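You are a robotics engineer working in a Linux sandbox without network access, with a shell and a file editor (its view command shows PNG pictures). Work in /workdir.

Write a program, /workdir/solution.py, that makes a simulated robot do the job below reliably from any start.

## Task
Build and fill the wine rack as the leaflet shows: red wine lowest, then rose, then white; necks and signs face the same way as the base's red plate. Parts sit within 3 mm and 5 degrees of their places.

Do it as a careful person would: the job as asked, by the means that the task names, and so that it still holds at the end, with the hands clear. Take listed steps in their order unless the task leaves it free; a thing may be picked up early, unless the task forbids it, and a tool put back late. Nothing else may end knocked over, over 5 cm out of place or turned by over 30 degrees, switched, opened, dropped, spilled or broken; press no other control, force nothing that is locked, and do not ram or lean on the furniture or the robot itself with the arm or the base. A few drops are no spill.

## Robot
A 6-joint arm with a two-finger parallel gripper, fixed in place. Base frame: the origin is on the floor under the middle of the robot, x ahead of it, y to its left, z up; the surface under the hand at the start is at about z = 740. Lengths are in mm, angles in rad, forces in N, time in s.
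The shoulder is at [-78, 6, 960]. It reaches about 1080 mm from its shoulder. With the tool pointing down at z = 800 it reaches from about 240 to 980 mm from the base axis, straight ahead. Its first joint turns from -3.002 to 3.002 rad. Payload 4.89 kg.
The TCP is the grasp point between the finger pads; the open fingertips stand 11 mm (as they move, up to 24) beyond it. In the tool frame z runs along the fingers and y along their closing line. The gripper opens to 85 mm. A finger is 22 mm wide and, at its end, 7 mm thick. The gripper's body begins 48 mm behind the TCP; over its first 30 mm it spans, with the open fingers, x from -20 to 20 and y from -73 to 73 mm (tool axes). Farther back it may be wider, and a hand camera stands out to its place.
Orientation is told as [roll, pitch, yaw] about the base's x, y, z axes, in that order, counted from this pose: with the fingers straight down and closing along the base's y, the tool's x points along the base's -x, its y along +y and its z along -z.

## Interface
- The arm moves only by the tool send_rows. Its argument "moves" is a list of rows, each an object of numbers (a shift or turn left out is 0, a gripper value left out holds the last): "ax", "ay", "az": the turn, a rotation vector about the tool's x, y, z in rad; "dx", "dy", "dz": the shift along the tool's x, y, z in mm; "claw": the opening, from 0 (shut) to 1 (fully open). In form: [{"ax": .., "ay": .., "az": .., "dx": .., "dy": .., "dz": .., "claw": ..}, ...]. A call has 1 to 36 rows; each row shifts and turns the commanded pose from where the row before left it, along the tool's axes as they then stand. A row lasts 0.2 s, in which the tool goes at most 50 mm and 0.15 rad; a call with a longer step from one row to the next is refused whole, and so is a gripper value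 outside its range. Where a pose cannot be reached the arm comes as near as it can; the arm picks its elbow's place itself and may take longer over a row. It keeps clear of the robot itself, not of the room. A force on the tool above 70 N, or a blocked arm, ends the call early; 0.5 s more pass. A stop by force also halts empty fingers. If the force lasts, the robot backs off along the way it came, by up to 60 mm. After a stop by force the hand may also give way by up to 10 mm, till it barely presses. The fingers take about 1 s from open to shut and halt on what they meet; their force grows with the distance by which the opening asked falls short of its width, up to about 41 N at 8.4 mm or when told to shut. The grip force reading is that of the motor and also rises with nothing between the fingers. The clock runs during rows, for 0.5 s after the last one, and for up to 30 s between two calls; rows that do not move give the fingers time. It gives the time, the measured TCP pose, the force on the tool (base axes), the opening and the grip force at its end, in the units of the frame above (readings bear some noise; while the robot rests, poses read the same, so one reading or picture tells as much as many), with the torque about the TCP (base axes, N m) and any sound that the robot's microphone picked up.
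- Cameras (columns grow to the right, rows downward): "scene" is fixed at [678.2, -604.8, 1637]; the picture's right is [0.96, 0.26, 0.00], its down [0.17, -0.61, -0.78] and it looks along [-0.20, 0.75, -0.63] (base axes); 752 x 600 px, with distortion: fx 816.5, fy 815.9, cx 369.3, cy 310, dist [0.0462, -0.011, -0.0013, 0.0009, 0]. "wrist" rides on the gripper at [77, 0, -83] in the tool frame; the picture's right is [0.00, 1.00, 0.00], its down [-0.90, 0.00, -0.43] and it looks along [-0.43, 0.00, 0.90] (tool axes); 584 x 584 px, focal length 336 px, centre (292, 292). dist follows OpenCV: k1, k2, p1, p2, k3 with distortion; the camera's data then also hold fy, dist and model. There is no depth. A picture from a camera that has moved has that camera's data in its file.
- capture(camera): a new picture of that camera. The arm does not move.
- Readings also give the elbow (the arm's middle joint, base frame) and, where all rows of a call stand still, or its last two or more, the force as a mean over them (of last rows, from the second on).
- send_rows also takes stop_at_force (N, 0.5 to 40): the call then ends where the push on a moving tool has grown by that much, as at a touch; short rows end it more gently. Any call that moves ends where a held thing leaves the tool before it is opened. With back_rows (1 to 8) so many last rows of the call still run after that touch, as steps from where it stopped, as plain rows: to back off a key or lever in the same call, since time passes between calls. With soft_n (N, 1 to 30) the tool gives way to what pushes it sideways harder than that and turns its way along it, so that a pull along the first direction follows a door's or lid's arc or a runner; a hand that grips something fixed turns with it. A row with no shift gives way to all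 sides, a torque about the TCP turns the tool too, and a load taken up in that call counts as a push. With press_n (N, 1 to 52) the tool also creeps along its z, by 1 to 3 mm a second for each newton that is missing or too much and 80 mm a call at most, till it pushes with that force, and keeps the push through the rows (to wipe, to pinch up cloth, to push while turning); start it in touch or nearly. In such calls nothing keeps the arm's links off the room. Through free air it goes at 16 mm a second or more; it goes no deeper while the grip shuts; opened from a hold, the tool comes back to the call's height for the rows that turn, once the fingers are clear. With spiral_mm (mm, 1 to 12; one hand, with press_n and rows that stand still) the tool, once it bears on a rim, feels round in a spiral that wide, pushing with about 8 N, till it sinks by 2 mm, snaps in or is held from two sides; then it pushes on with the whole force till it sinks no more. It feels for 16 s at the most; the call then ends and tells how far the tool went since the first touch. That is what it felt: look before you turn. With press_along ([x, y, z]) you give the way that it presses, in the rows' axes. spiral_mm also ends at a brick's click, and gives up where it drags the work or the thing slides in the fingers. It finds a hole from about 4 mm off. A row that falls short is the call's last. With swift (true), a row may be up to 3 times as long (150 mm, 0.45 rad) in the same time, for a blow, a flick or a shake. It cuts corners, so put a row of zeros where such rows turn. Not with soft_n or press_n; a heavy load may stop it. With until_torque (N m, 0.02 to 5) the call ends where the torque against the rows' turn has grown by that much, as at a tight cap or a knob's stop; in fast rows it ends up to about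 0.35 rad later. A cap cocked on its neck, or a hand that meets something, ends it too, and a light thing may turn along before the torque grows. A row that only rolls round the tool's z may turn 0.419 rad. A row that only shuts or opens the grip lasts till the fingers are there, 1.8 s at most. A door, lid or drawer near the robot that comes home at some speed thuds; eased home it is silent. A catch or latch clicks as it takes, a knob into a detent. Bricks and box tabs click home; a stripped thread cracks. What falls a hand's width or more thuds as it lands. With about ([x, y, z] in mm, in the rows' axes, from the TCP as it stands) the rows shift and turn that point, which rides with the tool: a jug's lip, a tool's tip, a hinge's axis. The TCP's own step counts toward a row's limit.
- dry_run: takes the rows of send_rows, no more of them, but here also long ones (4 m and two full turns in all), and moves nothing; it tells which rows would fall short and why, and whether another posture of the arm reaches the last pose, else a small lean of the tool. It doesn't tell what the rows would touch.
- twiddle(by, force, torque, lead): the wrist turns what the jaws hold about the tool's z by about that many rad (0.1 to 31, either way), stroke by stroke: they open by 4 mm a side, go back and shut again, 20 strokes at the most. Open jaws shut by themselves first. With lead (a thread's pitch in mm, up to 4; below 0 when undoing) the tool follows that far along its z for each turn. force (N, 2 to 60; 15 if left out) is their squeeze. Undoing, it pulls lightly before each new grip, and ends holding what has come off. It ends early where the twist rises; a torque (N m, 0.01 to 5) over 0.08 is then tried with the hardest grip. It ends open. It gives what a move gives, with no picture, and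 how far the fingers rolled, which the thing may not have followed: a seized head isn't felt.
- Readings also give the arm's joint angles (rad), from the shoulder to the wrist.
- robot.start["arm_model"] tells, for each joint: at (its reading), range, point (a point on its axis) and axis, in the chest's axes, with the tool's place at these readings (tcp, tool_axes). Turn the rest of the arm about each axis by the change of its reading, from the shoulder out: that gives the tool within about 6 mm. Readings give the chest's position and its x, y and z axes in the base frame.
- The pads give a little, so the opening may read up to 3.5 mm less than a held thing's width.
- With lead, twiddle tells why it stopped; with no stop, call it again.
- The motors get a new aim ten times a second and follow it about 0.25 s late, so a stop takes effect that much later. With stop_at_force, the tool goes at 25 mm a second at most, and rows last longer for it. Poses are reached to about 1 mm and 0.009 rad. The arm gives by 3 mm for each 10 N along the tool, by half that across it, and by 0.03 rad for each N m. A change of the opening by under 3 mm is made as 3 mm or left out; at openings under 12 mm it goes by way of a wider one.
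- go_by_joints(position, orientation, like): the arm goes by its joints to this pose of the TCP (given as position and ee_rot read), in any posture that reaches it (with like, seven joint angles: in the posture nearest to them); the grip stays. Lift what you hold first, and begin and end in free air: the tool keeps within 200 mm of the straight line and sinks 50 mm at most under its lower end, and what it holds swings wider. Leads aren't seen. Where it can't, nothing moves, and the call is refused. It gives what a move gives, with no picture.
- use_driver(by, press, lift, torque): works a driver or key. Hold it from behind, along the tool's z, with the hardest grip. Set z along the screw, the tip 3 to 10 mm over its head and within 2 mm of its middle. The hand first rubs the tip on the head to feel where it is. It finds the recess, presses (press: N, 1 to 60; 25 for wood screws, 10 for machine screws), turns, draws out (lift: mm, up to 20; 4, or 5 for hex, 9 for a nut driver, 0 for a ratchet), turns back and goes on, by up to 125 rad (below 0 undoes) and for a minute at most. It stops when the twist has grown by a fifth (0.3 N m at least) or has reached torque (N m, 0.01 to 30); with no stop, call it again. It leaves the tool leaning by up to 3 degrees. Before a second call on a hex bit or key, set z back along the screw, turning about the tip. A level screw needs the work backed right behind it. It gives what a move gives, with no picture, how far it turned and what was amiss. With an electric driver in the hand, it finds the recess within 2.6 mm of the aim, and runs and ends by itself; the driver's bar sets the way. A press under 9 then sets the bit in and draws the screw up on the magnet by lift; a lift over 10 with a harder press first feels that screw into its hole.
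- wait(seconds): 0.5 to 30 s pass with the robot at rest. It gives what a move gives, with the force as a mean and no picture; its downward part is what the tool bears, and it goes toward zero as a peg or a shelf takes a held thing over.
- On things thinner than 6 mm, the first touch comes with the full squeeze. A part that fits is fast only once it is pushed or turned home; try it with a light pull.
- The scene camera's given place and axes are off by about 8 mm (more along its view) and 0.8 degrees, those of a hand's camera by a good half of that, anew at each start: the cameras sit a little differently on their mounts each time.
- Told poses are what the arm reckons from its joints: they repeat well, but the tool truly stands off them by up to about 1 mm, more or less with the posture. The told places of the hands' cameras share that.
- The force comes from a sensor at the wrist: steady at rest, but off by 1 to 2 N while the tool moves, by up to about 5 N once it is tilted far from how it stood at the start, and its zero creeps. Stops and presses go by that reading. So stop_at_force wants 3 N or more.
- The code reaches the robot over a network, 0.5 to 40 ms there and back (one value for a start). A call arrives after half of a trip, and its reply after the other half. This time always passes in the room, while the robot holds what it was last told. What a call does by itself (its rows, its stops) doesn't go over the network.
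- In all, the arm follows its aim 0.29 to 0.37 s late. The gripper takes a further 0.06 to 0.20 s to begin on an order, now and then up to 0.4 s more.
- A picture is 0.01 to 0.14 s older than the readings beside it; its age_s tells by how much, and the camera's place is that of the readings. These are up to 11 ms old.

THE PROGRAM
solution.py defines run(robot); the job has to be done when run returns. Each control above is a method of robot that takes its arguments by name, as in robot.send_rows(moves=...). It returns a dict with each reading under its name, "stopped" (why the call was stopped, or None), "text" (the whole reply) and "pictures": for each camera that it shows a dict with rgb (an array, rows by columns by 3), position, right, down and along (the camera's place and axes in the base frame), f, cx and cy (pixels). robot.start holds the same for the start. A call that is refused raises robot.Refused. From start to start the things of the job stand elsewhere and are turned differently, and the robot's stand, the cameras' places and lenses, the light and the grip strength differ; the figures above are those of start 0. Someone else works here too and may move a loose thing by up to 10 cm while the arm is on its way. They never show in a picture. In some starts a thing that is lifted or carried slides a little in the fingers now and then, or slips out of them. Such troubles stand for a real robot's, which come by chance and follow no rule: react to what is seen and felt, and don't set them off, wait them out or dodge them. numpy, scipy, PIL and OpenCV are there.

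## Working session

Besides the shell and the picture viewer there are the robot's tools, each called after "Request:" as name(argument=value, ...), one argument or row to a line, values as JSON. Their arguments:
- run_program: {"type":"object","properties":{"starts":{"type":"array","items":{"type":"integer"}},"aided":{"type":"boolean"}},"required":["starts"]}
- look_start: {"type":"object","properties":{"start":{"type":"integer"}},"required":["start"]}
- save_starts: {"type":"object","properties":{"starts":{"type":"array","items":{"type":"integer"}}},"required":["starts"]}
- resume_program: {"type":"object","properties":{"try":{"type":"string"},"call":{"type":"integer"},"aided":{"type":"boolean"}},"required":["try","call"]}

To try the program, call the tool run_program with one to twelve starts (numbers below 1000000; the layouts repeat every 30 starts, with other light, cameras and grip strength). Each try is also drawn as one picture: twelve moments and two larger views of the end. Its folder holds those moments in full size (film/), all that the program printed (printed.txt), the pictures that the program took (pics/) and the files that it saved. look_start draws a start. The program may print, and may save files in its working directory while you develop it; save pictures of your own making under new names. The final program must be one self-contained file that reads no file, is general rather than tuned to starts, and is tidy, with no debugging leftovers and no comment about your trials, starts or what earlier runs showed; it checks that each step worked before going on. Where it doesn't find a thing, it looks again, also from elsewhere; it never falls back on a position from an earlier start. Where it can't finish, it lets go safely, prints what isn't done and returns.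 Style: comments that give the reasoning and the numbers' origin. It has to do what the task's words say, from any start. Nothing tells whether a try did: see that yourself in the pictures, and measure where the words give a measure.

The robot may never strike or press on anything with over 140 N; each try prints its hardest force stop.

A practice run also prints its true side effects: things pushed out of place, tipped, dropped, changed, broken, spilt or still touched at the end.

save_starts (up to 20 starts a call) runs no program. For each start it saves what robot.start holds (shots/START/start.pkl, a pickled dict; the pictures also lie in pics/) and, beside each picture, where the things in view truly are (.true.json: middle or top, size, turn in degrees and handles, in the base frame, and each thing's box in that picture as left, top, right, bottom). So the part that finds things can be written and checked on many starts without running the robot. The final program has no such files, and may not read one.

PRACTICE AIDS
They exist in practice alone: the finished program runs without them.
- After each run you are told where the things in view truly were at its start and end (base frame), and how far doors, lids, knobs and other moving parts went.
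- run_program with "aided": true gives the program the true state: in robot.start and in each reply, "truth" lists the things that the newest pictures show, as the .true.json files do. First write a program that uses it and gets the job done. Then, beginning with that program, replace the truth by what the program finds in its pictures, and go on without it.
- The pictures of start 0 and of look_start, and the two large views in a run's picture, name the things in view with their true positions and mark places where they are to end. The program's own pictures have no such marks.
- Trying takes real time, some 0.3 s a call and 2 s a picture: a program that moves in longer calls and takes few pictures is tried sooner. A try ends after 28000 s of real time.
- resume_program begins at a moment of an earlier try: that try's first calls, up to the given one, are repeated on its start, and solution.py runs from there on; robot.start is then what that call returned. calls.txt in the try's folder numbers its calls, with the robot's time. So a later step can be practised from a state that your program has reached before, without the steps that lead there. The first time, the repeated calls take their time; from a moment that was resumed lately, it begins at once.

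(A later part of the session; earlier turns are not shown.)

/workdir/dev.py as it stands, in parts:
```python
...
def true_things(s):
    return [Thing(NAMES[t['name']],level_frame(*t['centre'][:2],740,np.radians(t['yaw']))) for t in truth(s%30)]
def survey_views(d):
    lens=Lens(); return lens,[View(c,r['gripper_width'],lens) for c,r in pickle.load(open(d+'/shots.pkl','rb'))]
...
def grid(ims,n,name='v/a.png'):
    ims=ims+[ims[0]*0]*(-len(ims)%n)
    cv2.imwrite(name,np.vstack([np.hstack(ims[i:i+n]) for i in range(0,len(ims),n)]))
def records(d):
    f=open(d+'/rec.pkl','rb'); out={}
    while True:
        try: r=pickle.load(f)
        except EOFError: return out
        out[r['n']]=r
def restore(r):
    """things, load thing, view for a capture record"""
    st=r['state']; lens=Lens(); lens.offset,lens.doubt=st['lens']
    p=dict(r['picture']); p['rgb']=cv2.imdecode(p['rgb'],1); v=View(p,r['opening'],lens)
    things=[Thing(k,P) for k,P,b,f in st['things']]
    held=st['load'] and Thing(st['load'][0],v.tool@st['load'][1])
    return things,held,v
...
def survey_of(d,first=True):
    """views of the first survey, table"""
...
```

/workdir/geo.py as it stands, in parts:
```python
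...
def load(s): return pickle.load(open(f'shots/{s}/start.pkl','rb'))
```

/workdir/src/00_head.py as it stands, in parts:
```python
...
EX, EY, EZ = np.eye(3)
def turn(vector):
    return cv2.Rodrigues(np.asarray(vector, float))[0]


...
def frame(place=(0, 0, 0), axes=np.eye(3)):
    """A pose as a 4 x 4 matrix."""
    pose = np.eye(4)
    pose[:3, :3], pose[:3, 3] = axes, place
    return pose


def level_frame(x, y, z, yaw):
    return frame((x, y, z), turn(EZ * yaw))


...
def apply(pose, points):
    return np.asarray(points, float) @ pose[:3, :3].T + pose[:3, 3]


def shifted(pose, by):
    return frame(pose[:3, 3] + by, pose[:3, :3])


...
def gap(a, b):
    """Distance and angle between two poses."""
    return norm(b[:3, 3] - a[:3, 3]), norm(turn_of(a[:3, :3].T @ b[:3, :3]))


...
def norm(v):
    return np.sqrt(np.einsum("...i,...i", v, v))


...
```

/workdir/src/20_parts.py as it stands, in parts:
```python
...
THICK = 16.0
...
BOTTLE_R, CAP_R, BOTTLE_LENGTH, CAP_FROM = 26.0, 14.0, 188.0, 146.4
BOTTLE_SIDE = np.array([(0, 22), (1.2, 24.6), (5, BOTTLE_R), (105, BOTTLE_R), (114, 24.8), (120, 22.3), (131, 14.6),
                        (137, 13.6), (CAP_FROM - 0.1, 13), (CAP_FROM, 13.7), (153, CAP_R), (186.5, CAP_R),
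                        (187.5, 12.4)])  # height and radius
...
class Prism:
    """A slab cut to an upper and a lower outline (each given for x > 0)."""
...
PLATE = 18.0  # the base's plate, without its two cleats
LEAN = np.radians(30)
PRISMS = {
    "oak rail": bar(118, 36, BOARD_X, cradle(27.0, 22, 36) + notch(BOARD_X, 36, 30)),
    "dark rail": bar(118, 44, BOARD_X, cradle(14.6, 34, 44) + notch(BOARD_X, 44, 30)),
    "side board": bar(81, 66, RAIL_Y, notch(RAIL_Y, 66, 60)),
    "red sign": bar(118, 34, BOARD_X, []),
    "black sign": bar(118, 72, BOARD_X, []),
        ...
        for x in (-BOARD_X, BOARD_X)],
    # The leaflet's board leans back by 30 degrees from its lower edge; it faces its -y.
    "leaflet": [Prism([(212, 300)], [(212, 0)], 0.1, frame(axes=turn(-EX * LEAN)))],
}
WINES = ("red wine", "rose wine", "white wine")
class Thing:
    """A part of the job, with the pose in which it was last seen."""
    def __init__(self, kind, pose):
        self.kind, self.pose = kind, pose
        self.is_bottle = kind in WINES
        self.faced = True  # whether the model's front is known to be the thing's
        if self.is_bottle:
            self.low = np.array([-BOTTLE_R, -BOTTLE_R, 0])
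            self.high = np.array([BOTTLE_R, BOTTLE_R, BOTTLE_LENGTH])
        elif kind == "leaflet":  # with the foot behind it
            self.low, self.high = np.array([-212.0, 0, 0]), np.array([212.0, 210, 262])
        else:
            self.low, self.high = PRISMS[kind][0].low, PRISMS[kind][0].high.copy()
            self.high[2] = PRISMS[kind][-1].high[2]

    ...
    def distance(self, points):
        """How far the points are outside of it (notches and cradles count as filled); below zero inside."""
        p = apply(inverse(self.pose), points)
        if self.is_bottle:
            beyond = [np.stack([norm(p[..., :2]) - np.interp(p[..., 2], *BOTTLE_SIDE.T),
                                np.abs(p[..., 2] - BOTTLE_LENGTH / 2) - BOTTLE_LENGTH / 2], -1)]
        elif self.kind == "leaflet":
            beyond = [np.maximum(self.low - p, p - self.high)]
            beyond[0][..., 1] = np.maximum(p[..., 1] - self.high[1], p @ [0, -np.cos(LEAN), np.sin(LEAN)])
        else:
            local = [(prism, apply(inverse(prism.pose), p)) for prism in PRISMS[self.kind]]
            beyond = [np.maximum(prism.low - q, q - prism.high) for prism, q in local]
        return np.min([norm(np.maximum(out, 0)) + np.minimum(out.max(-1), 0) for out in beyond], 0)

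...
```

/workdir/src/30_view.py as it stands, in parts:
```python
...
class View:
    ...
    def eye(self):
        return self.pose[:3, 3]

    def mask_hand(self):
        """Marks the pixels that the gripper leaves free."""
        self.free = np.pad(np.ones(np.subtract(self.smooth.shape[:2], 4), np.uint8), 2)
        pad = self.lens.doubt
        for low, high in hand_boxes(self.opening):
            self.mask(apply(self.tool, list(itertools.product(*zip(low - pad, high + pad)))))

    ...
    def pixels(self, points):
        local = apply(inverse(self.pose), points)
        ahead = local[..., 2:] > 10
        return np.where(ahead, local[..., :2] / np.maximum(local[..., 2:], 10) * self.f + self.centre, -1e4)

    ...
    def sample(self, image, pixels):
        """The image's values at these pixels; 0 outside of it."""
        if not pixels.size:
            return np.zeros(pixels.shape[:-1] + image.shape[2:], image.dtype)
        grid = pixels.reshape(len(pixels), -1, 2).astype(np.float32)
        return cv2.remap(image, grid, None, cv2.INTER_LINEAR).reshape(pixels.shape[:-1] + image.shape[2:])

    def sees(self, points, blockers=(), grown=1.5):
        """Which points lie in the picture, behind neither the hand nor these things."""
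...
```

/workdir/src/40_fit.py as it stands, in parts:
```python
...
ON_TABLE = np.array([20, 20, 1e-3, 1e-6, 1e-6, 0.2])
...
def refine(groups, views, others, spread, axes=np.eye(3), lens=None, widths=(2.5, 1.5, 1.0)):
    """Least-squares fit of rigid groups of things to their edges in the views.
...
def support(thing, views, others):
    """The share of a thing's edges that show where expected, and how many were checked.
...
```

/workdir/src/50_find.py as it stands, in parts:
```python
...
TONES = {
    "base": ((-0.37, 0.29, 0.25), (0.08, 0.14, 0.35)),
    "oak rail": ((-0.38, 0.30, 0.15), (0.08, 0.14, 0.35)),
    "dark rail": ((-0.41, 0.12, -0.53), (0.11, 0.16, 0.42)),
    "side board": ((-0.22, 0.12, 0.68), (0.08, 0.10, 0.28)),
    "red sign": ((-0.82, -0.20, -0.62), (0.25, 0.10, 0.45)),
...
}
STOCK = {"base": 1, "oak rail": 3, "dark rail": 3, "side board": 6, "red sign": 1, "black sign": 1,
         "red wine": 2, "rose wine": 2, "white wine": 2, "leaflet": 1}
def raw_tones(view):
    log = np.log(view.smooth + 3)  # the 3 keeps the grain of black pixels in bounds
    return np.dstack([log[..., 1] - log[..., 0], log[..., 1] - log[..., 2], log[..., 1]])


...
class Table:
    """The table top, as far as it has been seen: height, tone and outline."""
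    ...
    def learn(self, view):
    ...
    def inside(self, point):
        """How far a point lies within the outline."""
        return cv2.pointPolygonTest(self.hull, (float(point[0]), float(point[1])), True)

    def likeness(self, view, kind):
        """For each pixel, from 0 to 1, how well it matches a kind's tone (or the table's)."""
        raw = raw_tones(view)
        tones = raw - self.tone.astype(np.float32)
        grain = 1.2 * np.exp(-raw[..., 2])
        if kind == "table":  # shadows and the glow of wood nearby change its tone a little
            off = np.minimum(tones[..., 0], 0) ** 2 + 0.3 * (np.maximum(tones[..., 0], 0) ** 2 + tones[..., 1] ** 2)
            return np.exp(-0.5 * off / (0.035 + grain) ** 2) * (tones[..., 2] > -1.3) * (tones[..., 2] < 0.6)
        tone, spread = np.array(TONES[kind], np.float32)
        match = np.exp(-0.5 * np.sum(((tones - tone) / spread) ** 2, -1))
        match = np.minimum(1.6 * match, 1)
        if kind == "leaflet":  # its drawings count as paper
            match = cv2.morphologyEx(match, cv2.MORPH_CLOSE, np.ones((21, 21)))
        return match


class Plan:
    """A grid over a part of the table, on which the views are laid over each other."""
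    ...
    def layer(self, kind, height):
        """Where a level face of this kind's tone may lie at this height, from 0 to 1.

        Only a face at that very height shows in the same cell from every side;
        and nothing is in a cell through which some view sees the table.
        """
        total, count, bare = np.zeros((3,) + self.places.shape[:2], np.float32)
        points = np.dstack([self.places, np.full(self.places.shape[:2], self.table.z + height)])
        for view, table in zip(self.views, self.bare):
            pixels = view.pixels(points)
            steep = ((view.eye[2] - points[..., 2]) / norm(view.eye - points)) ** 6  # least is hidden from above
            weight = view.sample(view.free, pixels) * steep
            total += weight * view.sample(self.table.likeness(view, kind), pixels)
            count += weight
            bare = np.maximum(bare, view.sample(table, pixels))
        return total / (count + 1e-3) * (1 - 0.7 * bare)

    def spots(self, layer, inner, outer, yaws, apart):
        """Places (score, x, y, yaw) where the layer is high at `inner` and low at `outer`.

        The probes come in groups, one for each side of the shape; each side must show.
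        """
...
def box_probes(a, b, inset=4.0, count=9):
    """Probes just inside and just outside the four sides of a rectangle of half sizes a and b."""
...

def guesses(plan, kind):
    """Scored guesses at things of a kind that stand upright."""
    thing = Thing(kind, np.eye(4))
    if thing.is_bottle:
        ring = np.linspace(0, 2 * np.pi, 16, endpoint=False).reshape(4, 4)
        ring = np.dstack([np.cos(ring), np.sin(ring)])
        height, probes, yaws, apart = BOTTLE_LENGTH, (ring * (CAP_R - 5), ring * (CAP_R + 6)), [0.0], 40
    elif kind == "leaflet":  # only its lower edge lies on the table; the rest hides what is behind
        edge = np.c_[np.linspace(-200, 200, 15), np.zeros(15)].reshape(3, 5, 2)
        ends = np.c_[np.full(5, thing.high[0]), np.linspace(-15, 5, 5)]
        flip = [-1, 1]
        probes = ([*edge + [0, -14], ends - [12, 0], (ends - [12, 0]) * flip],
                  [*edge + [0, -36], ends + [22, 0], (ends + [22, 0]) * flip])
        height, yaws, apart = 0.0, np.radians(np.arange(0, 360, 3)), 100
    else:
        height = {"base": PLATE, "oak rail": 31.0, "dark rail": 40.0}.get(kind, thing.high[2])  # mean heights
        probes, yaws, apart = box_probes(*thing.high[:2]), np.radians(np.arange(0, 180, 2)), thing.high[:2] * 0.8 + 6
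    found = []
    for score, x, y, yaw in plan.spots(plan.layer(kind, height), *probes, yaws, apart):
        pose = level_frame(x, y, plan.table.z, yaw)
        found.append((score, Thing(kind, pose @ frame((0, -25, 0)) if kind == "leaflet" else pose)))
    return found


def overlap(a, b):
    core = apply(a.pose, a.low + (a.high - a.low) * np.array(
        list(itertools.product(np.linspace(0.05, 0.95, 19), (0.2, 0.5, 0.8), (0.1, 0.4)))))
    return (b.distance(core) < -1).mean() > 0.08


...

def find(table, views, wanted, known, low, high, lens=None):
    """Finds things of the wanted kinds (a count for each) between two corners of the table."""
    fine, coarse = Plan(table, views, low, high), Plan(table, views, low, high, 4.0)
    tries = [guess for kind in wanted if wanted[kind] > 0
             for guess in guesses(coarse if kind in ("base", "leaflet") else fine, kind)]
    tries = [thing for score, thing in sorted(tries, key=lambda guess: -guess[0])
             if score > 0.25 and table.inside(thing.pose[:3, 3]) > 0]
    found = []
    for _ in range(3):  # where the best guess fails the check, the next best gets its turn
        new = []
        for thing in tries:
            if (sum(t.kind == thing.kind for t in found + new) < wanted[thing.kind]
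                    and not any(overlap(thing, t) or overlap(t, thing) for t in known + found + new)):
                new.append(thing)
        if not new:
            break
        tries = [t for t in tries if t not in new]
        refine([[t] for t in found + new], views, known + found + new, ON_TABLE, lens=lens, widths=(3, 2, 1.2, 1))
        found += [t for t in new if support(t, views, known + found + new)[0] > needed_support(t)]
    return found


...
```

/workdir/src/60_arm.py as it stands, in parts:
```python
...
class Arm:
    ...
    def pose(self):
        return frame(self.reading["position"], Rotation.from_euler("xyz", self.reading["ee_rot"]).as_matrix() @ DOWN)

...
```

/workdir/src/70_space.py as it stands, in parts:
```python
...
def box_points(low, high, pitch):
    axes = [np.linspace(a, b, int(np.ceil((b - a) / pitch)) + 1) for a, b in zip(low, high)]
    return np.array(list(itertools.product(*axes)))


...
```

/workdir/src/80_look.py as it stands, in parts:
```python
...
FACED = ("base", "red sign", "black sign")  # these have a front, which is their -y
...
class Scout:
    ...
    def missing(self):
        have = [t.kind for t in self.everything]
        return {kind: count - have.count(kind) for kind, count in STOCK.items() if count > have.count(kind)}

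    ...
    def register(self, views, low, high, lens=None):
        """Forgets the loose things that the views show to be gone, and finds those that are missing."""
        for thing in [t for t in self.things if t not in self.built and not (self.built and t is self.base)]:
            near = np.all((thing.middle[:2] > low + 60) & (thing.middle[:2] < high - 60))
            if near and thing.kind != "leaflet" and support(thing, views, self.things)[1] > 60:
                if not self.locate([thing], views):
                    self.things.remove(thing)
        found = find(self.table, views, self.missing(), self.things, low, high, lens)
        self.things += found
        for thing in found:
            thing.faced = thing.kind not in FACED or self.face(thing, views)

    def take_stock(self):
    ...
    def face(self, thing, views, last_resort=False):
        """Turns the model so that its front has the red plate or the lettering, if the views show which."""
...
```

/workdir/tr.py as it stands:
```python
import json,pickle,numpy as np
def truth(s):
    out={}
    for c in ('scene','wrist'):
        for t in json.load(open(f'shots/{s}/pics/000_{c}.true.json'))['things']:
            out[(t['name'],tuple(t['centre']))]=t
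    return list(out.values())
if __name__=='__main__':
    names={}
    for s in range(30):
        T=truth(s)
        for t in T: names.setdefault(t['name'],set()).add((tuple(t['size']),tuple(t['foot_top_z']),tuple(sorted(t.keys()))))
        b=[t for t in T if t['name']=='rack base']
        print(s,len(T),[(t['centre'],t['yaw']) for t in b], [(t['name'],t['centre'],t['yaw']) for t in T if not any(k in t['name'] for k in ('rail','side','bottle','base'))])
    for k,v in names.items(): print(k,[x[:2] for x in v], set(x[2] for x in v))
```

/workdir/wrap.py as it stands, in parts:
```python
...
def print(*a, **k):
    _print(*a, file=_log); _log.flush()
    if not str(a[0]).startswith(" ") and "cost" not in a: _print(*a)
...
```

View /workdir/v/a.png

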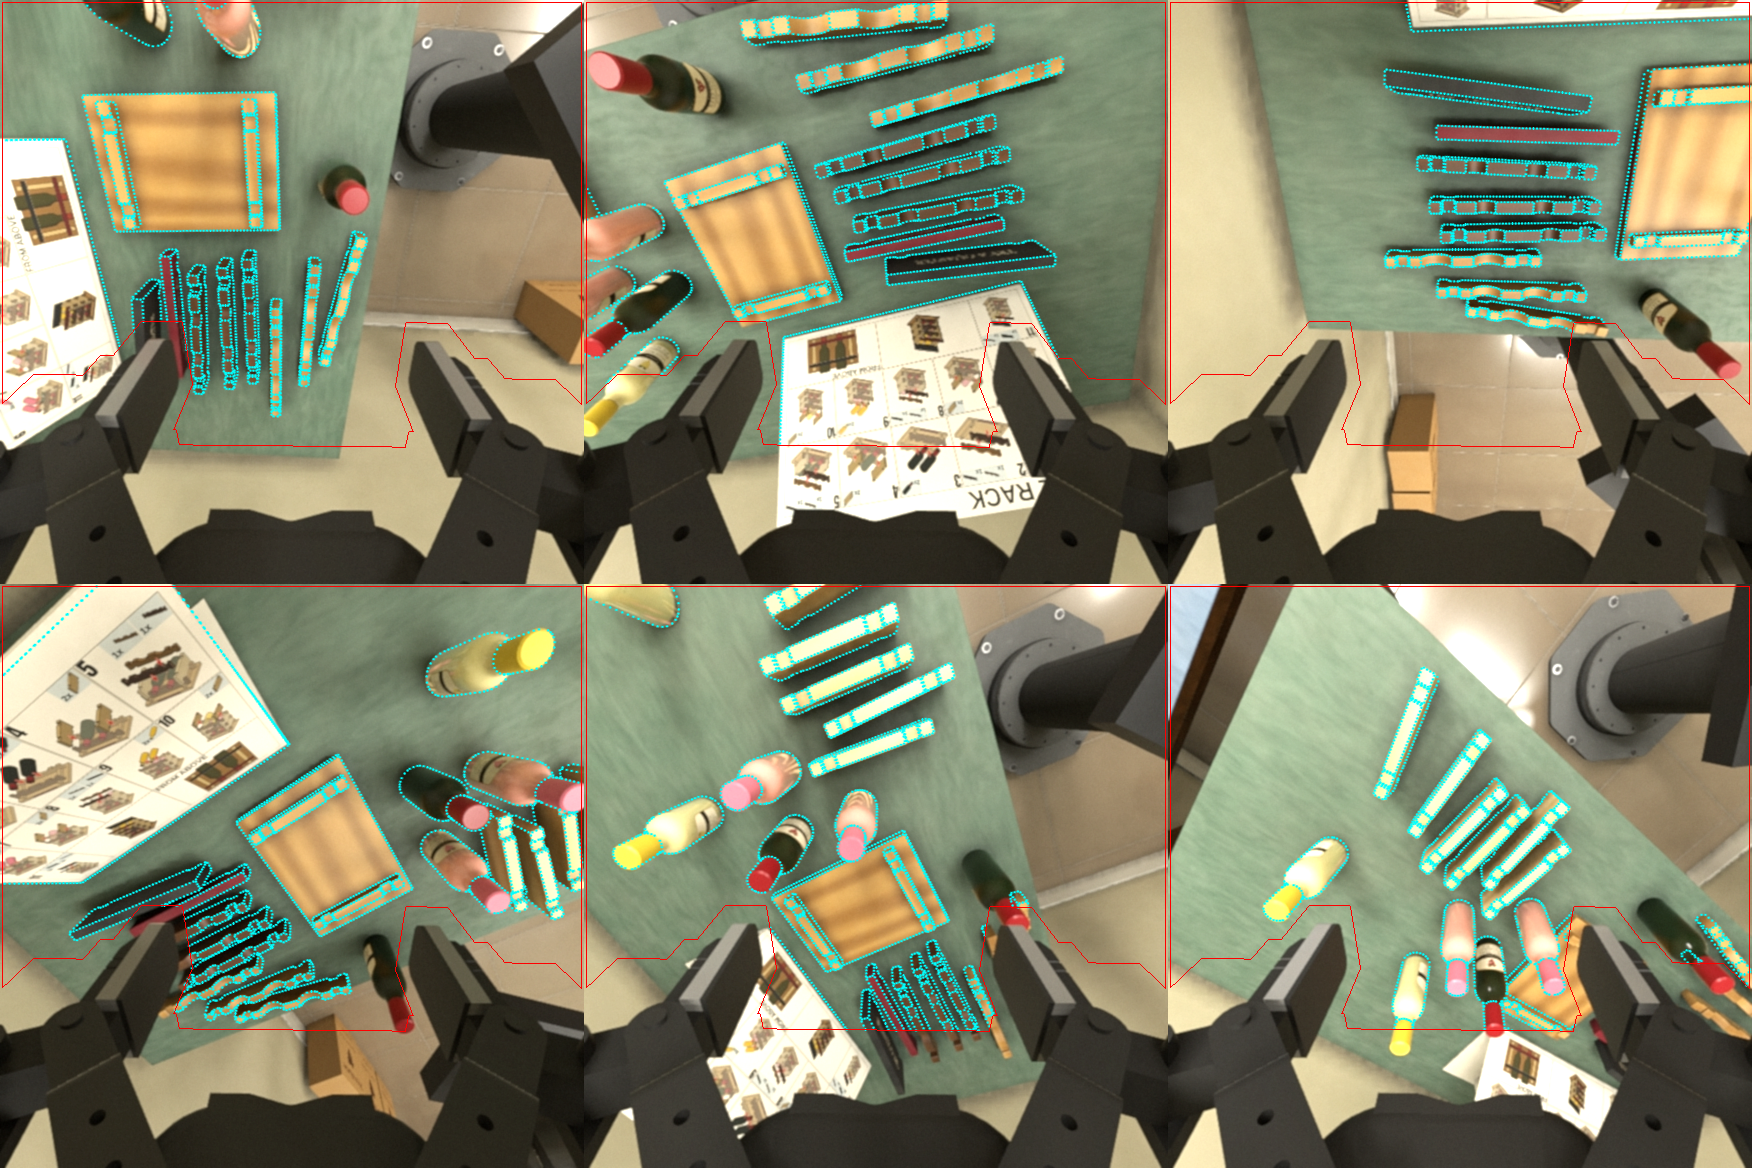

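```bash
cd /workdir && cat t9.py; cat > c5.py <<'EOF'
from dev import *
def surveys():
    for d in sorted(glob.glob('runs/009_*')+glob.glob('runs/010_*')):
        s=int(d.split('start')[1])
        try: T,hull,off=pickle.load(open(f'lay/{s}.pkl','rb'))
        except: continue
        lens,vs=survey_views(d); lens.offset=off; lens.doubt=3; tb=Table(740.)
        for v in vs: v.mask_hand(); tb.learn(v)
        yield s,tb,vs,[Thing(k,p) for k,p in T]
    for d in sorted(glob.glob('runs/011_*')):
        yield (d[-2:],*survey_of(d))
if __name__=='__main__':
  for s,tb,vs,things in surveys():
    out=[]
    for t in sorted(things,key=lambda t:t.kind):
        if not t.is_bottle: continue
        z,a=np.meshgrid([104.,110,116,122,128],np.linspace(0,2*np.pi,12,endpoint=False)); r=np.interp(z,*BOTTLE_SIDE.T)+1.5
        P=apply(t.pose,np.dstack([r*np.cos(a),r*np.sin(a),z]).reshape(-1,3))
        S=np.vstack([v.sample(raw_tones(v),v.pixels(P[v.sees(P,things,0)])).reshape(-1,3) for v in vs])-tb.tone
        out.append(t.kind[:2]+str(np.median(S,0).round(2)))
    print(s,*out)
EOF
python c5.py
```

```text
from dev import *
for d in sys.argv[1:]:
    lens,views=survey_views(d)
    calibrate_by_features(lens,views); o=lens.offset[:3,3].copy()
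    lens.doubt=3
    for v in views: v.mask_hand()
    table=Table(740.)
    for v in views: table.learn(v)
    found=find(table,views,STOCK,[],table.hull.min(0),table.hull.max(0),lens)
    print(d[-7:],len(found),[k for k in STOCK if sum(t.kind==k for t in found)<STOCK[k]],o.round(1),lens.offset[:3,3].round(1),[(t.kind[:3],[m and round(m,2) for m in face_marks(table,t,views,found)],round(t.pose[:2,1]@unit(t.pose[:2,3]),1)) for t in found if t.kind in('base','red sign','black sign')])
    pickle.dump(([(t.kind,t.pose) for t in found],table.hull,lens.offset),open(f'lay/{d.split("start")[1]}.pkl','wb'))
30 re[-0.1   0.21 -0.72] re[-0.09  0.17 -0.76] ro[-0.38  0.02  0.09] ro[-0.41  0.03  0.07] wh[-0.15  0.15  0.31] wh[-0.15  0.15  0.33]
31 re[-0.03  0.13 -0.78] re[ 0.02  0.13 -0.78] ro[-0.42  0.04  0.1 ] ro[-0.37  0.01  0.09] wh[-0.17  0.19  0.31] wh[-0.19  0.19  0.31]
34 re[-0.01  0.13 -0.65] re[-0.04  0.21 -0.73] ro[-0.39  0.02  0.18] ro[-0.43  0.03  0.18] wh[-0.17  0.17  0.48] wh[-0.18  0.18  0.41]
40 re[ 0.01  0.15 -0.81] re[-0.08  0.2  -0.71] ro[-0.34  0.    0.21] ro[-0.38  0.02  0.11] wh[-0.14  0.14  0.41] wh[-0.16  0.16  0.3 ]
42 re[ 0.01  0.15 -0.75] re[-0.04  0.16 -0.77] ro[-0.37  0.02  0.1 ] ro[-0.37  0.    0.24] wh[-0.16  0.14  0.31]
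43 re[-0.01  0.14 -0.75] re[-0.05  0.15 -0.68] ro[-0.36  0.01  0.14] ro[-0.39  0.02  0.11] wh[-0.15  0.15  0.34] wh[-0.16  0.17  0.32]
46 re[-0.01  0.16 -0.74] re[-0.01  0.17 -0.74] ro[-0.43  0.04  0.12] ro[-0.43  0.05  0.1 ] wh[-0.17  0.17  0.29] wh[-0.17  0.17  0.24]
49 re[ 0.    0.21 -0.77] re[ 0.02  0.17 -0.7 ] ro[-0.42  0.03  0.12] ro[-0.41  0.01  0.22] wh[-0.17  0.17  0.28] wh[-0.17  0.18  0.36]
54 re[ 0.02  0.13 -0.71] re[-0.01  0.13 -0.66] ro[-0.41  0.01  0.2 ] ro[-0.41  0.02  0.14] wh[-0.18  0.17  0.35]
59 re[-0.01  0.13 -0.61] re[-0.05  0.23 -0.87] ro[-0.4   0.01  0.19] ro[-0.38  0.02  0.12] wh[-0.17  0.17  0.27] wh[-0.18  0.2   0.37]
64 re[ 0.01  0.17 -0.73] re[-0.04  0.2  -0.76] ro[-0.41  0.02  0.1 ] ro[-0.42  0.04  0.09] wh[-0.17  0.19  0.32] wh[-0.16  0.18  0.33]
72 re[-0.03  0.2  -0.75] re[ 0.01  0.16 -0.77] ro[-0.39  0.03  0.13] ro[-0.4   0.02  0.09] wh[-0.16  0.16  0.36] wh[-0.15  0.16  0.33]
89 re[-0.    0.17 -0.72] re[-0.07  0.22 -0.69] ro[-0.36  0.02  0.13] ro[-0.39  0.02  0.12] wh[-0.16  0.16  0.32] wh[-0.17  0.18  0.38]
30 re[-0.09  0.19 -0.71] ro[-0.38  0.02  0.1 ] ro[-0.41  0.03  0.04] wh[-0.15  0.15  0.26] wh[-0.15  0.15  0.33]
31 re[-0.02  0.15 -0.75] re[ 0.01  0.12 -0.7 ] ro[-0.38  0.01  0.11] ro[-0.43  0.03  0.08] wh[-0.17  0.19  0.31] wh[-0.19  0.21  0.35]
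34 re[-0.    0.15 -0.68] re[-0.02  0.17 -0.73] ro[-0.39  0.03  0.19] ro[-0.43  0.04  0.1 ] wh[-0.17  0.16  0.42] wh[-0.18  0.17  0.41]
```

```bash
cd /workdir && python - <<'EOF'
p='/workdir/src/50_find.py'; s=open(p).read()
s=s.replace('''STOCK = {"base"''','''# A cap's glossy top can look paler than it is, so the wine is told by the bottle's shoulder.
SHOULDERS = {"red wine": (-0.02, 0.16, -0.73), "rose wine": (-0.39, 0.02, 0.13), "white wine": (-0.16, 0.17, 0.33)}
STOCK = {"base"''')
s=s.replace('''        tone, spread = np.array(TONES[kind], np.float32)
        match = np.exp(-0.5 * np.sum(((tones - tone) / spread) ** 2, -1))
        match = np.minimum(1.6 * match, 1)
''','''        wanted = np.array([TONES[k] for k in (WINES if kind == "cap" else [kind])], np.float32)
        match = np.max([np.exp(-0.5 * np.sum(((tones - tone) / spread) ** 2, -1)) for tone, spread in wanted], 0)
        match = np.minimum(1.6 * match, 1)
''')
s=s.replace('''            bare = np.maximum(bare, view.sample(table, pixels))
        return total / (count + 1e-3) * (1 - 0.7 * bare)
''','''            bare = np.maximum(bare, view.sample(table, pixels))
        return total / (count + 1e-3) * (1 - 0.7 * bare)

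    def solid(self, points):
        """For each point, from 0 to 1, how surely no view sees the table through it."""
        return 1 - np.max([view.sample(bare, view.pixels(points)) for view, bare in zip(self.views, self.bare)], 0)
''')
a=s.index('def guesses(plan, kind):'); b=s.index('def overlap(a, b):')
s=s[:a]+'''def ring_probes(inner, outer):
    angles = np.linspace(0, 2 * np.pi, 16, endpoint=False).reshape(4, 4)
    return np.multiply.outer([inner, outer], np.dstack([np.cos(angles), np.sin(angles)]))


def bar_guesses(plan, kind, fallen):
    """Scored guesses at bars (or the base) that stand upright, or that lie on a side."""
    length, thick, tall = Thing(kind, np.eye(4)).high
    if fallen:
        height, size = THICK, np.array([length, tall / 2])
        rests = [frame((0, side * tall / 2, thick), turn(side * EX * np.pi / 2)) for side in (-1, 1)]
    else:
        height = {"base": PLATE, "oak rail": 31.0, "dark rail": 40.0}.get(kind, tall)  # mean heights
        size, rests = np.array([length, thick]), [np.eye(4)]
    spots = plan.spots(plan.layer(kind, height), *box_probes(*size), np.radians(np.arange(0, 180, 2)), size * 0.8 + 6)
    return [(score, Thing(kind, level_frame(x, y, plan.table.z, yaw) @ rest))
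            for score, x, y, yaw in spots for rest in rests]


def leaflet_guesses(plan):
    """Only its lower edge lies on the table, and the rest hides what is behind: so that edge is sought."""
    edge = np.c_[np.linspace(-200, 200, 15), np.zeros(15)].reshape(3, 5, 2)
    ends = np.c_[np.full(5, 212), np.linspace(-15, 5, 5)]
    inner = [*edge + [0, -14], ends - [12, 0], (ends - [12, 0]) * [-1, 1]]
    outer = [*edge + [0, -36], ends + [22, 0], (ends + [22, 0]) * [-1, 1]]
    spots = plan.spots(plan.layer("leaflet", 0.0), inner, outer, np.radians(np.arange(0, 360, 3)), 100)
    return [(score, Thing("leaflet", level_frame(x, y, plan.table.z, yaw) @ frame((0, -25, 0))))
            for score, x, y, yaw in spots]


def wine_in(pose, plan, others):
    """The kind of wine in a bottle at this pose."""
    z, angle = np.meshgrid(np.arange(104.0, 129, 6), np.linspace(0, 2 * np.pi, 12, endpoint=False))
    radius = np.interp(z, *BOTTLE_SIDE.T) - 3
    points = apply(pose, np.dstack([radius * np.cos(angle), radius * np.sin(angle), z]).reshape(-1, 3))
    tones = np.vstack([v.sample(raw_tones(v), v.pixels(points[v.sees(points, others)])) for v in plan.views])
    tone = np.median(tones, 0) - plan.table.tone if len(tones) else 0
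    return min(WINES, key=lambda kind: norm((tone - np.array(SHOULDERS[kind])) * [1, 1, 0.4]))


def bottle_guesses(plan, fallen, others):
    """Scored guesses at bottles, found by their caps."""
    if not fallen:
        spots = plan.spots(plan.layer("cap", BOTTLE_LENGTH - 6), *ring_probes(CAP_R - 5, CAP_R + 8), [0.0], 40)
        poses = [(score, level_frame(x, y, plan.table.z, 0)) for score, x, y, _ in spots]
    else:  # from its cap, a lying bottle reaches to where its body is solid and the table shows beside it
        poses, cap = [], (CAP_FROM + BOTTLE_LENGTH) / 2
        probes = np.array([[(0, y, z) for z in range(15, 105, 10) for y in (-r, r)] for r in (19, 33)])
        for score, x, y, _ in plan.spots(plan.layer("cap", BOTTLE_R), *ring_probes(CAP_R - 5, 30), [0.0], 40):
            ways = [level_frame(x, y, plan.table.z, yaw) @ frame((-cap, 0, BOTTLE_R), turn(EY * np.pi / 2))
                    for yaw in np.radians(np.arange(0, 360, 2))]
            fits = np.array([plan.solid(apply(way, probes)).mean(1) @ [1, -0.4] for way in ways])
            peaks = np.flatnonzero((fits >= np.roll(fits, 1)) & (fits > np.roll(fits, -1)) & (fits > 0.5))
            poses += [(score * (0.3 + fits[k]), ways[k]) for k in peaks]
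    return [(score, Thing(wine_in(pose, plan, others), pose)) for score, pose in poses]


'''+s[b:]
a=s.index('def find(table'); b=s.index('    found = []\n    for _ in range(3)')
s=s[:a]+'''def find(table, views, wanted, known, low, high, fallen=False, lens=None):
    """Finds things of the wanted kinds (a count for each) between two corners of the table."""
    fine, coarse = Plan(table, views, low, high), Plan(table, views, low, high, 4.0)
    tries = bottle_guesses(fine, fallen, known) if set(wanted) & set(WINES) else []
    for kind in [kind for kind in wanted if kind not in WINES]:
        if kind == "leaflet":
            tries += leaflet_guesses(coarse)
        else:
            tries += bar_guesses(coarse, kind, False) if kind == "base" else bar_guesses(fine, kind, fallen)
    tries = [thing for score, thing in sorted(tries, key=lambda guess: -guess[0])
             if score > 0.2 and thing.kind in wanted and table.inside(thing.middle) > 0]
'''+s[b:]
s=s.replace("    for _ in range(3):  # where","    for _ in range(5):  # where")
open(p,'w').write(s)
p='/workdir/src/80_look.py'; s=open(p).read()
s=s.replace('''        found = find(self.table, views, self.missing(), self.things, low, high, lens)
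        self.things += found
        for thing in found:
            thing.faced = thing.kind not in FACED or self.face(thing, views)
''','''        for fallen in (False, True):
            found = find(self.table, views, self.missing(), self.things, low, high, fallen, lens) if self.missing() else []
            self.things += found
            for thing in found:
                thing.faced = thing.kind not in FACED or self.face(thing, views)
                if lens is None or fallen: print("   found", thing.kind, thing.middle, thing.pose[:3, 2])  #DEV
''')
open(p,'w').write(s)
EOF
cat > c6.py <<'EOF'
from c5 import *
for s,tb,vs,things in surveys():
    t0=time.time(); f=find(tb,vs,STOCK,[],tb.hull.min(0),tb.hull.max(0),False,vs[0].lens)
    err=[min([norm(t.middle-u.middle) for t in f if t.kind==u.kind]+[999]) for u in true_things(int(s))]
    pl=Plan(tb,vs,tb.hull.min(0),tb.hull.max(0))
    print(s,len(f),[k for k in STOCK if sum(t.kind==k for t in f)<STOCK[k]],round(max(err),1),np.round([g[0] for g in bottle_guesses(pl,False,[])],2),round(time.time()-t0),'min sup',sorted((round(support(t,vs,f)[0],2),t.kind) for t in f)[:3])
EOF
python c6.py
```

```text
30 22 [] 1.5 [0.98 0.88 0.86 0.81 0.75 0.7 ] 15 min sup [(0.62, 'leaflet'), (0.63, 'red wine'), (0.63, 'red wine')]
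31 22 [] 0.9 [0.97 0.97 0.9  0.85 0.69 0.69] 14 min sup [(0.49, 'leaflet'), (0.76, 'red wine'), (0.79, 'rose wine')]
34 22 [] 1.2 [0.98 0.98 0.92 0.88 0.87 0.85 0.11] 11 min sup [(0.36, 'leaflet'), (0.81, 'white wine'), (0.82, 'rose wine')]
40 22 [] 0.9 [0.96 0.94 0.9  0.84 0.72 0.61 0.16 0.16] 12 min sup [(0.48, 'leaflet'), (0.59, 'red wine'), (0.64, 'red wine')]
42 21 ['white wine'] 1.5 [0.97 0.94 0.94 0.81 0.67 0.19] 10 min sup [(0.71, 'leaflet'), (0.77, 'red wine'), (0.78, 'red wine')]
43 22 [] 1.4 [0.86 0.84 0.83 0.8  0.71 0.59] 13 min sup [(0.53, 'leaflet'), (0.82, 'red wine'), (0.82, 'white wine')]
46 22 [] 1.2 [0.98 0.95 0.89 0.86 0.76 0.72 0.44] 13 min sup [(0.65, 'leaflet'), (0.71, 'red wine'), (0.73, 'red wine')]
49 22 [] 1.5 [0.97 0.97 0.96 0.95 0.91 0.91 0.41] 15 min sup [(0.59, 'leaflet'), (0.78, 'red wine'), (0.81, 'red wine')]
54 21 ['white wine'] 264.7 [0.98 0.96 0.94 0.86 0.64] 10 min sup [(0.63, 'leaflet'), (0.65, 'red wine'), (0.69, 'red wine')]
59 22 [] 1.6 [0.96 0.95 0.83 0.83 0.83 0.82] 13 min sup [(0.64, 'leaflet'), (0.69, 'red wine'), (0.71, 'red wine')]
64 22 [] 1.1 [0.98 0.97 0.95 0.93 0.87 0.86 0.16] 14 min sup [(0.66, 'leaflet'), (0.73, 'rose wine'), (0.83, 'oak rail')]
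72 22 [] 1.5 [0.99 0.98 0.96 0.94 0.91 0.91 0.1 ] 14 min sup [(0.7, 'leaflet'), (0.76, 'red wine'), (0.76, 'rose wine')]
89 22 [] 1.7 [0.98 0.96 0.94 0.93 0.81 0.79] 16 min sup [(0.59, 'leaflet'), (0.75, 'red wine'), (0.77, 'rose wine')]
30 22 [] 1.5 [0.96 0.96 0.79 0.67 0.64 0.42] 19 min sup [(0.51, 'leaflet'), (0.57, 'red wine'), (0.64, 'red wine')]
31 22 [] 0.8 [0.98 0.96 0.92 0.76 0.74 0.71] 27 min sup [(0.43, 'leaflet'), (0.75, 'red wine'), (0.8, 'red wine')]
34 22 [] 0.8 [0.97 0.94 0.92 0.92 0.9  0.88 0.1 ] 16 min sup [(0.54, 'leaflet'), (0.77, 'white wine'), (0.83, 'rose wine')]
```

```bash
cd /workdir && cat > c7.py <<'EOF'
from c5 import *
ims=[]
for s,tb,vs,things in surveys():
    if s in (30,31,40,43,46,49,54,59,42): continue
    t=[t for t in things if t.kind=='leaflet'][0]
    refine([[t]],vs,things,np.array([5,5,5,.05,.01,.02]),t.pose[:3,:3],widths=(4,3,2,1.5,1))
    print(s,t.pose[:3,3],np.degrees(np.arctan2(t.pose[2,1],t.pose[2,2])).round(1),support(t,vs,things))
    # rectified front
    v=max(vs,key=lambda v:v.sees(apply(t.pose@PRISMS['leaflet'][0].pose,box_points([-212,0,0],[212,0,330],30))).mean()*1000-norm(v.eye-t.middle)/5)
    x,z=np.meshgrid(np.arange(-240,240,.7),np.arange(350,-30,-.7)); P=apply(t.pose@PRISMS['leaflet'][0].pose,np.dstack([x,0*x,z]))
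    im=cv2.remap(v.rgb[:,:,::-1].copy(),v.pixels(P).astype('f4'),None,cv2.INTER_CUBIC)
    cv2.rectangle(im,(int(28/.7),int(50/.7)),(int(452/.7),int(350/.7)),(255,0,0),1); ims.append(im)
grid(ims[:6],3)
EOF
python c7.py
```

```text
34 [436.156 999.129 743.289] -0.1 (0.9117647058823529, 166)
64 [436.461 997.387 745.967] -1.0 (0.886706603255899, 438)
72 [582.53  923.256 746.026] -1.4 (0.8037264791911375, 599)
89 [352.955 912.343 745.549] -1.0 (0.7715352828989193, 809)
30 [339.237 770.273 745.765] -0.7 (0.812537548751141, 1577)
31 [276.091 880.768 746.144] -0.6 (0.7935567620594006, 1382)
34 [ 442.046 1000.473  740.793] 1.8 (0.5813230994152047, 475)
```

View /workdir/v/a.png

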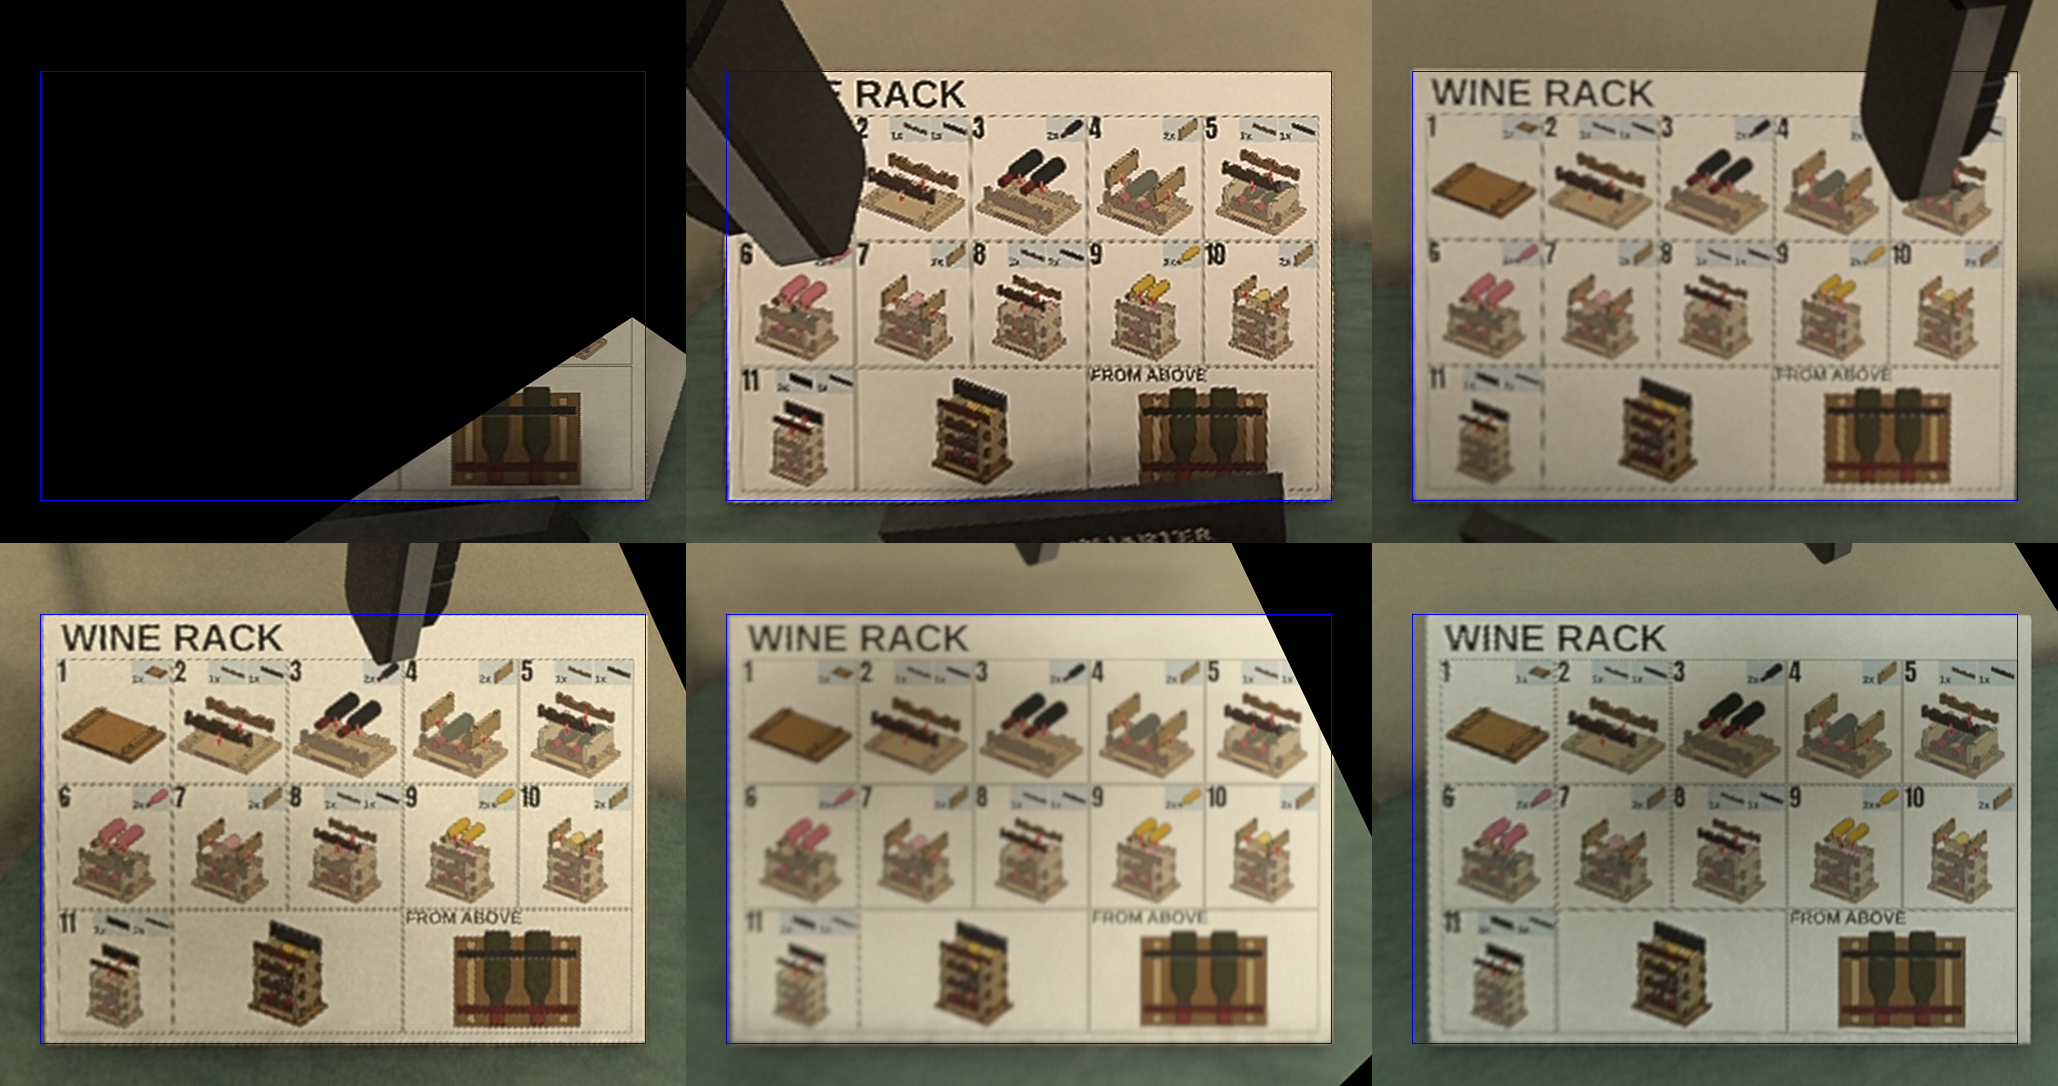

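```bash
cd /workdir && python - <<'EOF'
p='/workdir/src/20_parts.py'; s=open(p).read()
s=s.replace("LEAN = np.radians(30)","LEAN = np.radians(30.8)")
s=s.replace('''    # The leaflet's board leans back by 30 degrees from its lower edge; it faces its -y.
    "leaflet": [Prism([(212, 300)], [(212, 0)], 0.1, frame(axes=turn(-EX * LEAN)))],''','''    # The leaflet's face leans back from its lower edge, which is 6 mm over the table; it faces its -y.
    "leaflet": [Prism([(212, 300)], [(212, 0)], 0.1, frame(6 * EZ, turn(-EX * LEAN)))],''')
s=s.replace("np.array([212.0, 210, 262])","np.array([212.0, 210, 265])")
s=s.replace("p @ [0, -np.cos(LEAN), np.sin(LEAN)])","p @ [0, -np.cos(LEAN), np.sin(LEAN)] - 3)")
open(p,'w').write(s)
p='/workdir/src/50_find.py'; s=open(p).read()
s=s.replace('''    spots = plan.spots(plan.layer("leaflet", 0.0), inner, outer, np.radians(np.arange(0, 360, 3)), 100)
    return [(score, Thing("leaflet", level_frame(x, y, plan.table.z, yaw) @ frame((0, -25, 0))))
            for score, x, y, yaw in spots]
''','''    spots = plan.spots(plan.layer("leaflet", 6.0), inner, outer, np.radians(np.arange(0, 360, 3)), 100)
    found = [(score, Thing("leaflet", level_frame(x, y, plan.table.z, yaw) @ frame((0, -25, 0))))
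             for score, x, y, yaw in spots[:3]]
    refine([[thing] for _, thing in found], plan.views, [], ON_TABLE, widths=(9, 6, 4))  # the probes leave 15 mm open
    return found
''')
open(p,'w').write(s)
EOF
cat > c8.py <<'EOF'
from c5 import *
for s,tb,vs,things in surveys():
    g=leaflet_guesses(Plan(tb,vs,tb.hull.min(0),tb.hull.max(0),4.)); o=[t for t in things if t.kind!='leaflet']
    for sc,t in g: refine([[t]],vs,o,ON_TABLE,widths=(3,2,1.2,1))
    print(s,[(round(sc,2),round(support(t,vs,o)[0],2)) for sc,t in g],end='; ')
from collections import defaultdict
acc=defaultdict(list); rng=np.random.default_rng(0)
for d in ('runs/011_start31','runs/011_start34','runs/011_start30'):
    R=records(d); caps=[n for n in R if R[n]['name']=='capture' and R[n]['state']['things']]
    for n in caps[::2]:
        things,held,v=restore(R[n]); built=[t for t,x in zip(things,R[n]['state']['things']) if x[2] is not None]
        al=things+([held] if held else []); base=[t for t in things if t.kind=='base']
        for g in [base+built]+[[t] for t in things if t not in built+base and t.kind!='leaflet']:
            def sup():
                S=np.array([support(t,[v],al) for t in g]); return S[:,0]@S[:,1]/max(S[:,1].sum(),1),S[:,1].sum()
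            a,c=sup()
            if c<40: continue
            P=[t.pose for t in g]; refine([g],[v],al,ON_TABLE,widths=(4,2.5,1.5,1)); b=sup()[0]
            an=rng.uniform(0,7); sh=rng.uniform(15,100)*np.array([np.cos(an),np.sin(an),0])
            for t,p in zip(g,P): t.pose=shifted(p,sh)
            e,c2=sup(); refine([g],[v],al,ON_TABLE,widths=(4,2.5,1.5,1)); f=sup()[0]; back=gap(P[0],g[0].pose)[0]<3
            for t,p in zip(g,P): t.pose=p
            acc['base' if g[0].kind=='base' else 'bottle' if g[0].is_bottle else 'bar'].append((a,b,e if c2>=40 else np.nan,f if c2>=40 and not back else np.nan))
print()
for k,A in acc.items():
    A=np.array(A); print(k,len(A))
    for i,nm in enumerate(['true','true refined','off','off refined']): print('  ',nm,np.nanpercentile(A[:,i],[0,1,5,20,50,80,95,99,100]).round(2))
EOF
python c8.py
```

```text
30 [(0.97, 0.85), (0.36, 0.19), (0.35, 0.21)]; 31 [(0.95, 0.73), (0.39, 0.21), (0.39, 0.17)]; 34 [(0.57, 0.08), (0.44, 0.72), (0.39, 0.06)]; 40 [(0.99, 0.81), (0.49, 0.04), (0.37, 0.27)]; 42 [(0.96, 0.79), (0.35, 0.05), (0.34, 0.05)]; 43 [(0.98, 0.83), (0.51, 0.41), (0.28, 0.08)]; 46 [(0.83, 0.89), (0.39, 0.48), (0.39, 0.25)]; 49 [(0.96, 0.82), (0.54, 0.3), (0.37, 0.11)]; 54 [(0.87, 0.81), (0.39, 0.09), (0.33, 0.16)]; 59 [(0.96, 0.85), (0.49, 0.35), (0.37, 0.16)]; 64 [(0.56, 0.87), (0.53, 0.4), (0.3, 0.24)]; 72 [(0.94, 0.75), (0.48, 0.14), (0.43, 0.26)]; 89 [(0.98, 0.74), (0.59, 0.17), (0.38, 0.19)]; 30 [(0.99, 0.81), (0.44, 0.16), (0.33, 0.17)]; 31 [(0.97, 0.86), (0.33, 0.07), (0.31, 0.55)]; 34 [(0.58, 0.88), (0.49, 0.47), (0.42, 0.07)]; 
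bar 243
   true [0.39 0.5  0.68 0.82 0.89 0.95 0.99 1.   1.  ]
   true refined [0.6  0.67 0.76 0.86 0.92 0.97 1.   1.   1.  ]
   off [0.   0.   0.   0.03 0.08 0.17 0.24 0.29 0.69]
   off refined [0.   0.   0.   0.07 0.19 0.29 0.45 0.57 0.77]
base 52
   true [0.34 0.34 0.44 0.58 0.7  0.81 0.89 0.93 0.93]
   true refined [0.53 0.58 0.63 0.71 0.76 0.83 0.9  0.92 0.93]
   off [0.   0.   0.02 0.07 0.12 0.16 0.2  0.22 0.22]
   off refined [0.01 0.01 0.03 0.1  0.15 0.22 0.31 0.41 0.42]
bottle 61
   true [0.23 0.29 0.41 0.61 0.75 0.87 0.92 0.97 0.99]
   true refined [0.58 0.58 0.61 0.73 0.84 0.91 0.97 0.99 0.99]
   off [0.   0.   0.   0.02 0.08 0.12 0.22 0.25 0.25]
   off refined [0.   0.   0.02 0.05 0.11 0.21 0.27 0.33 0.34]
```

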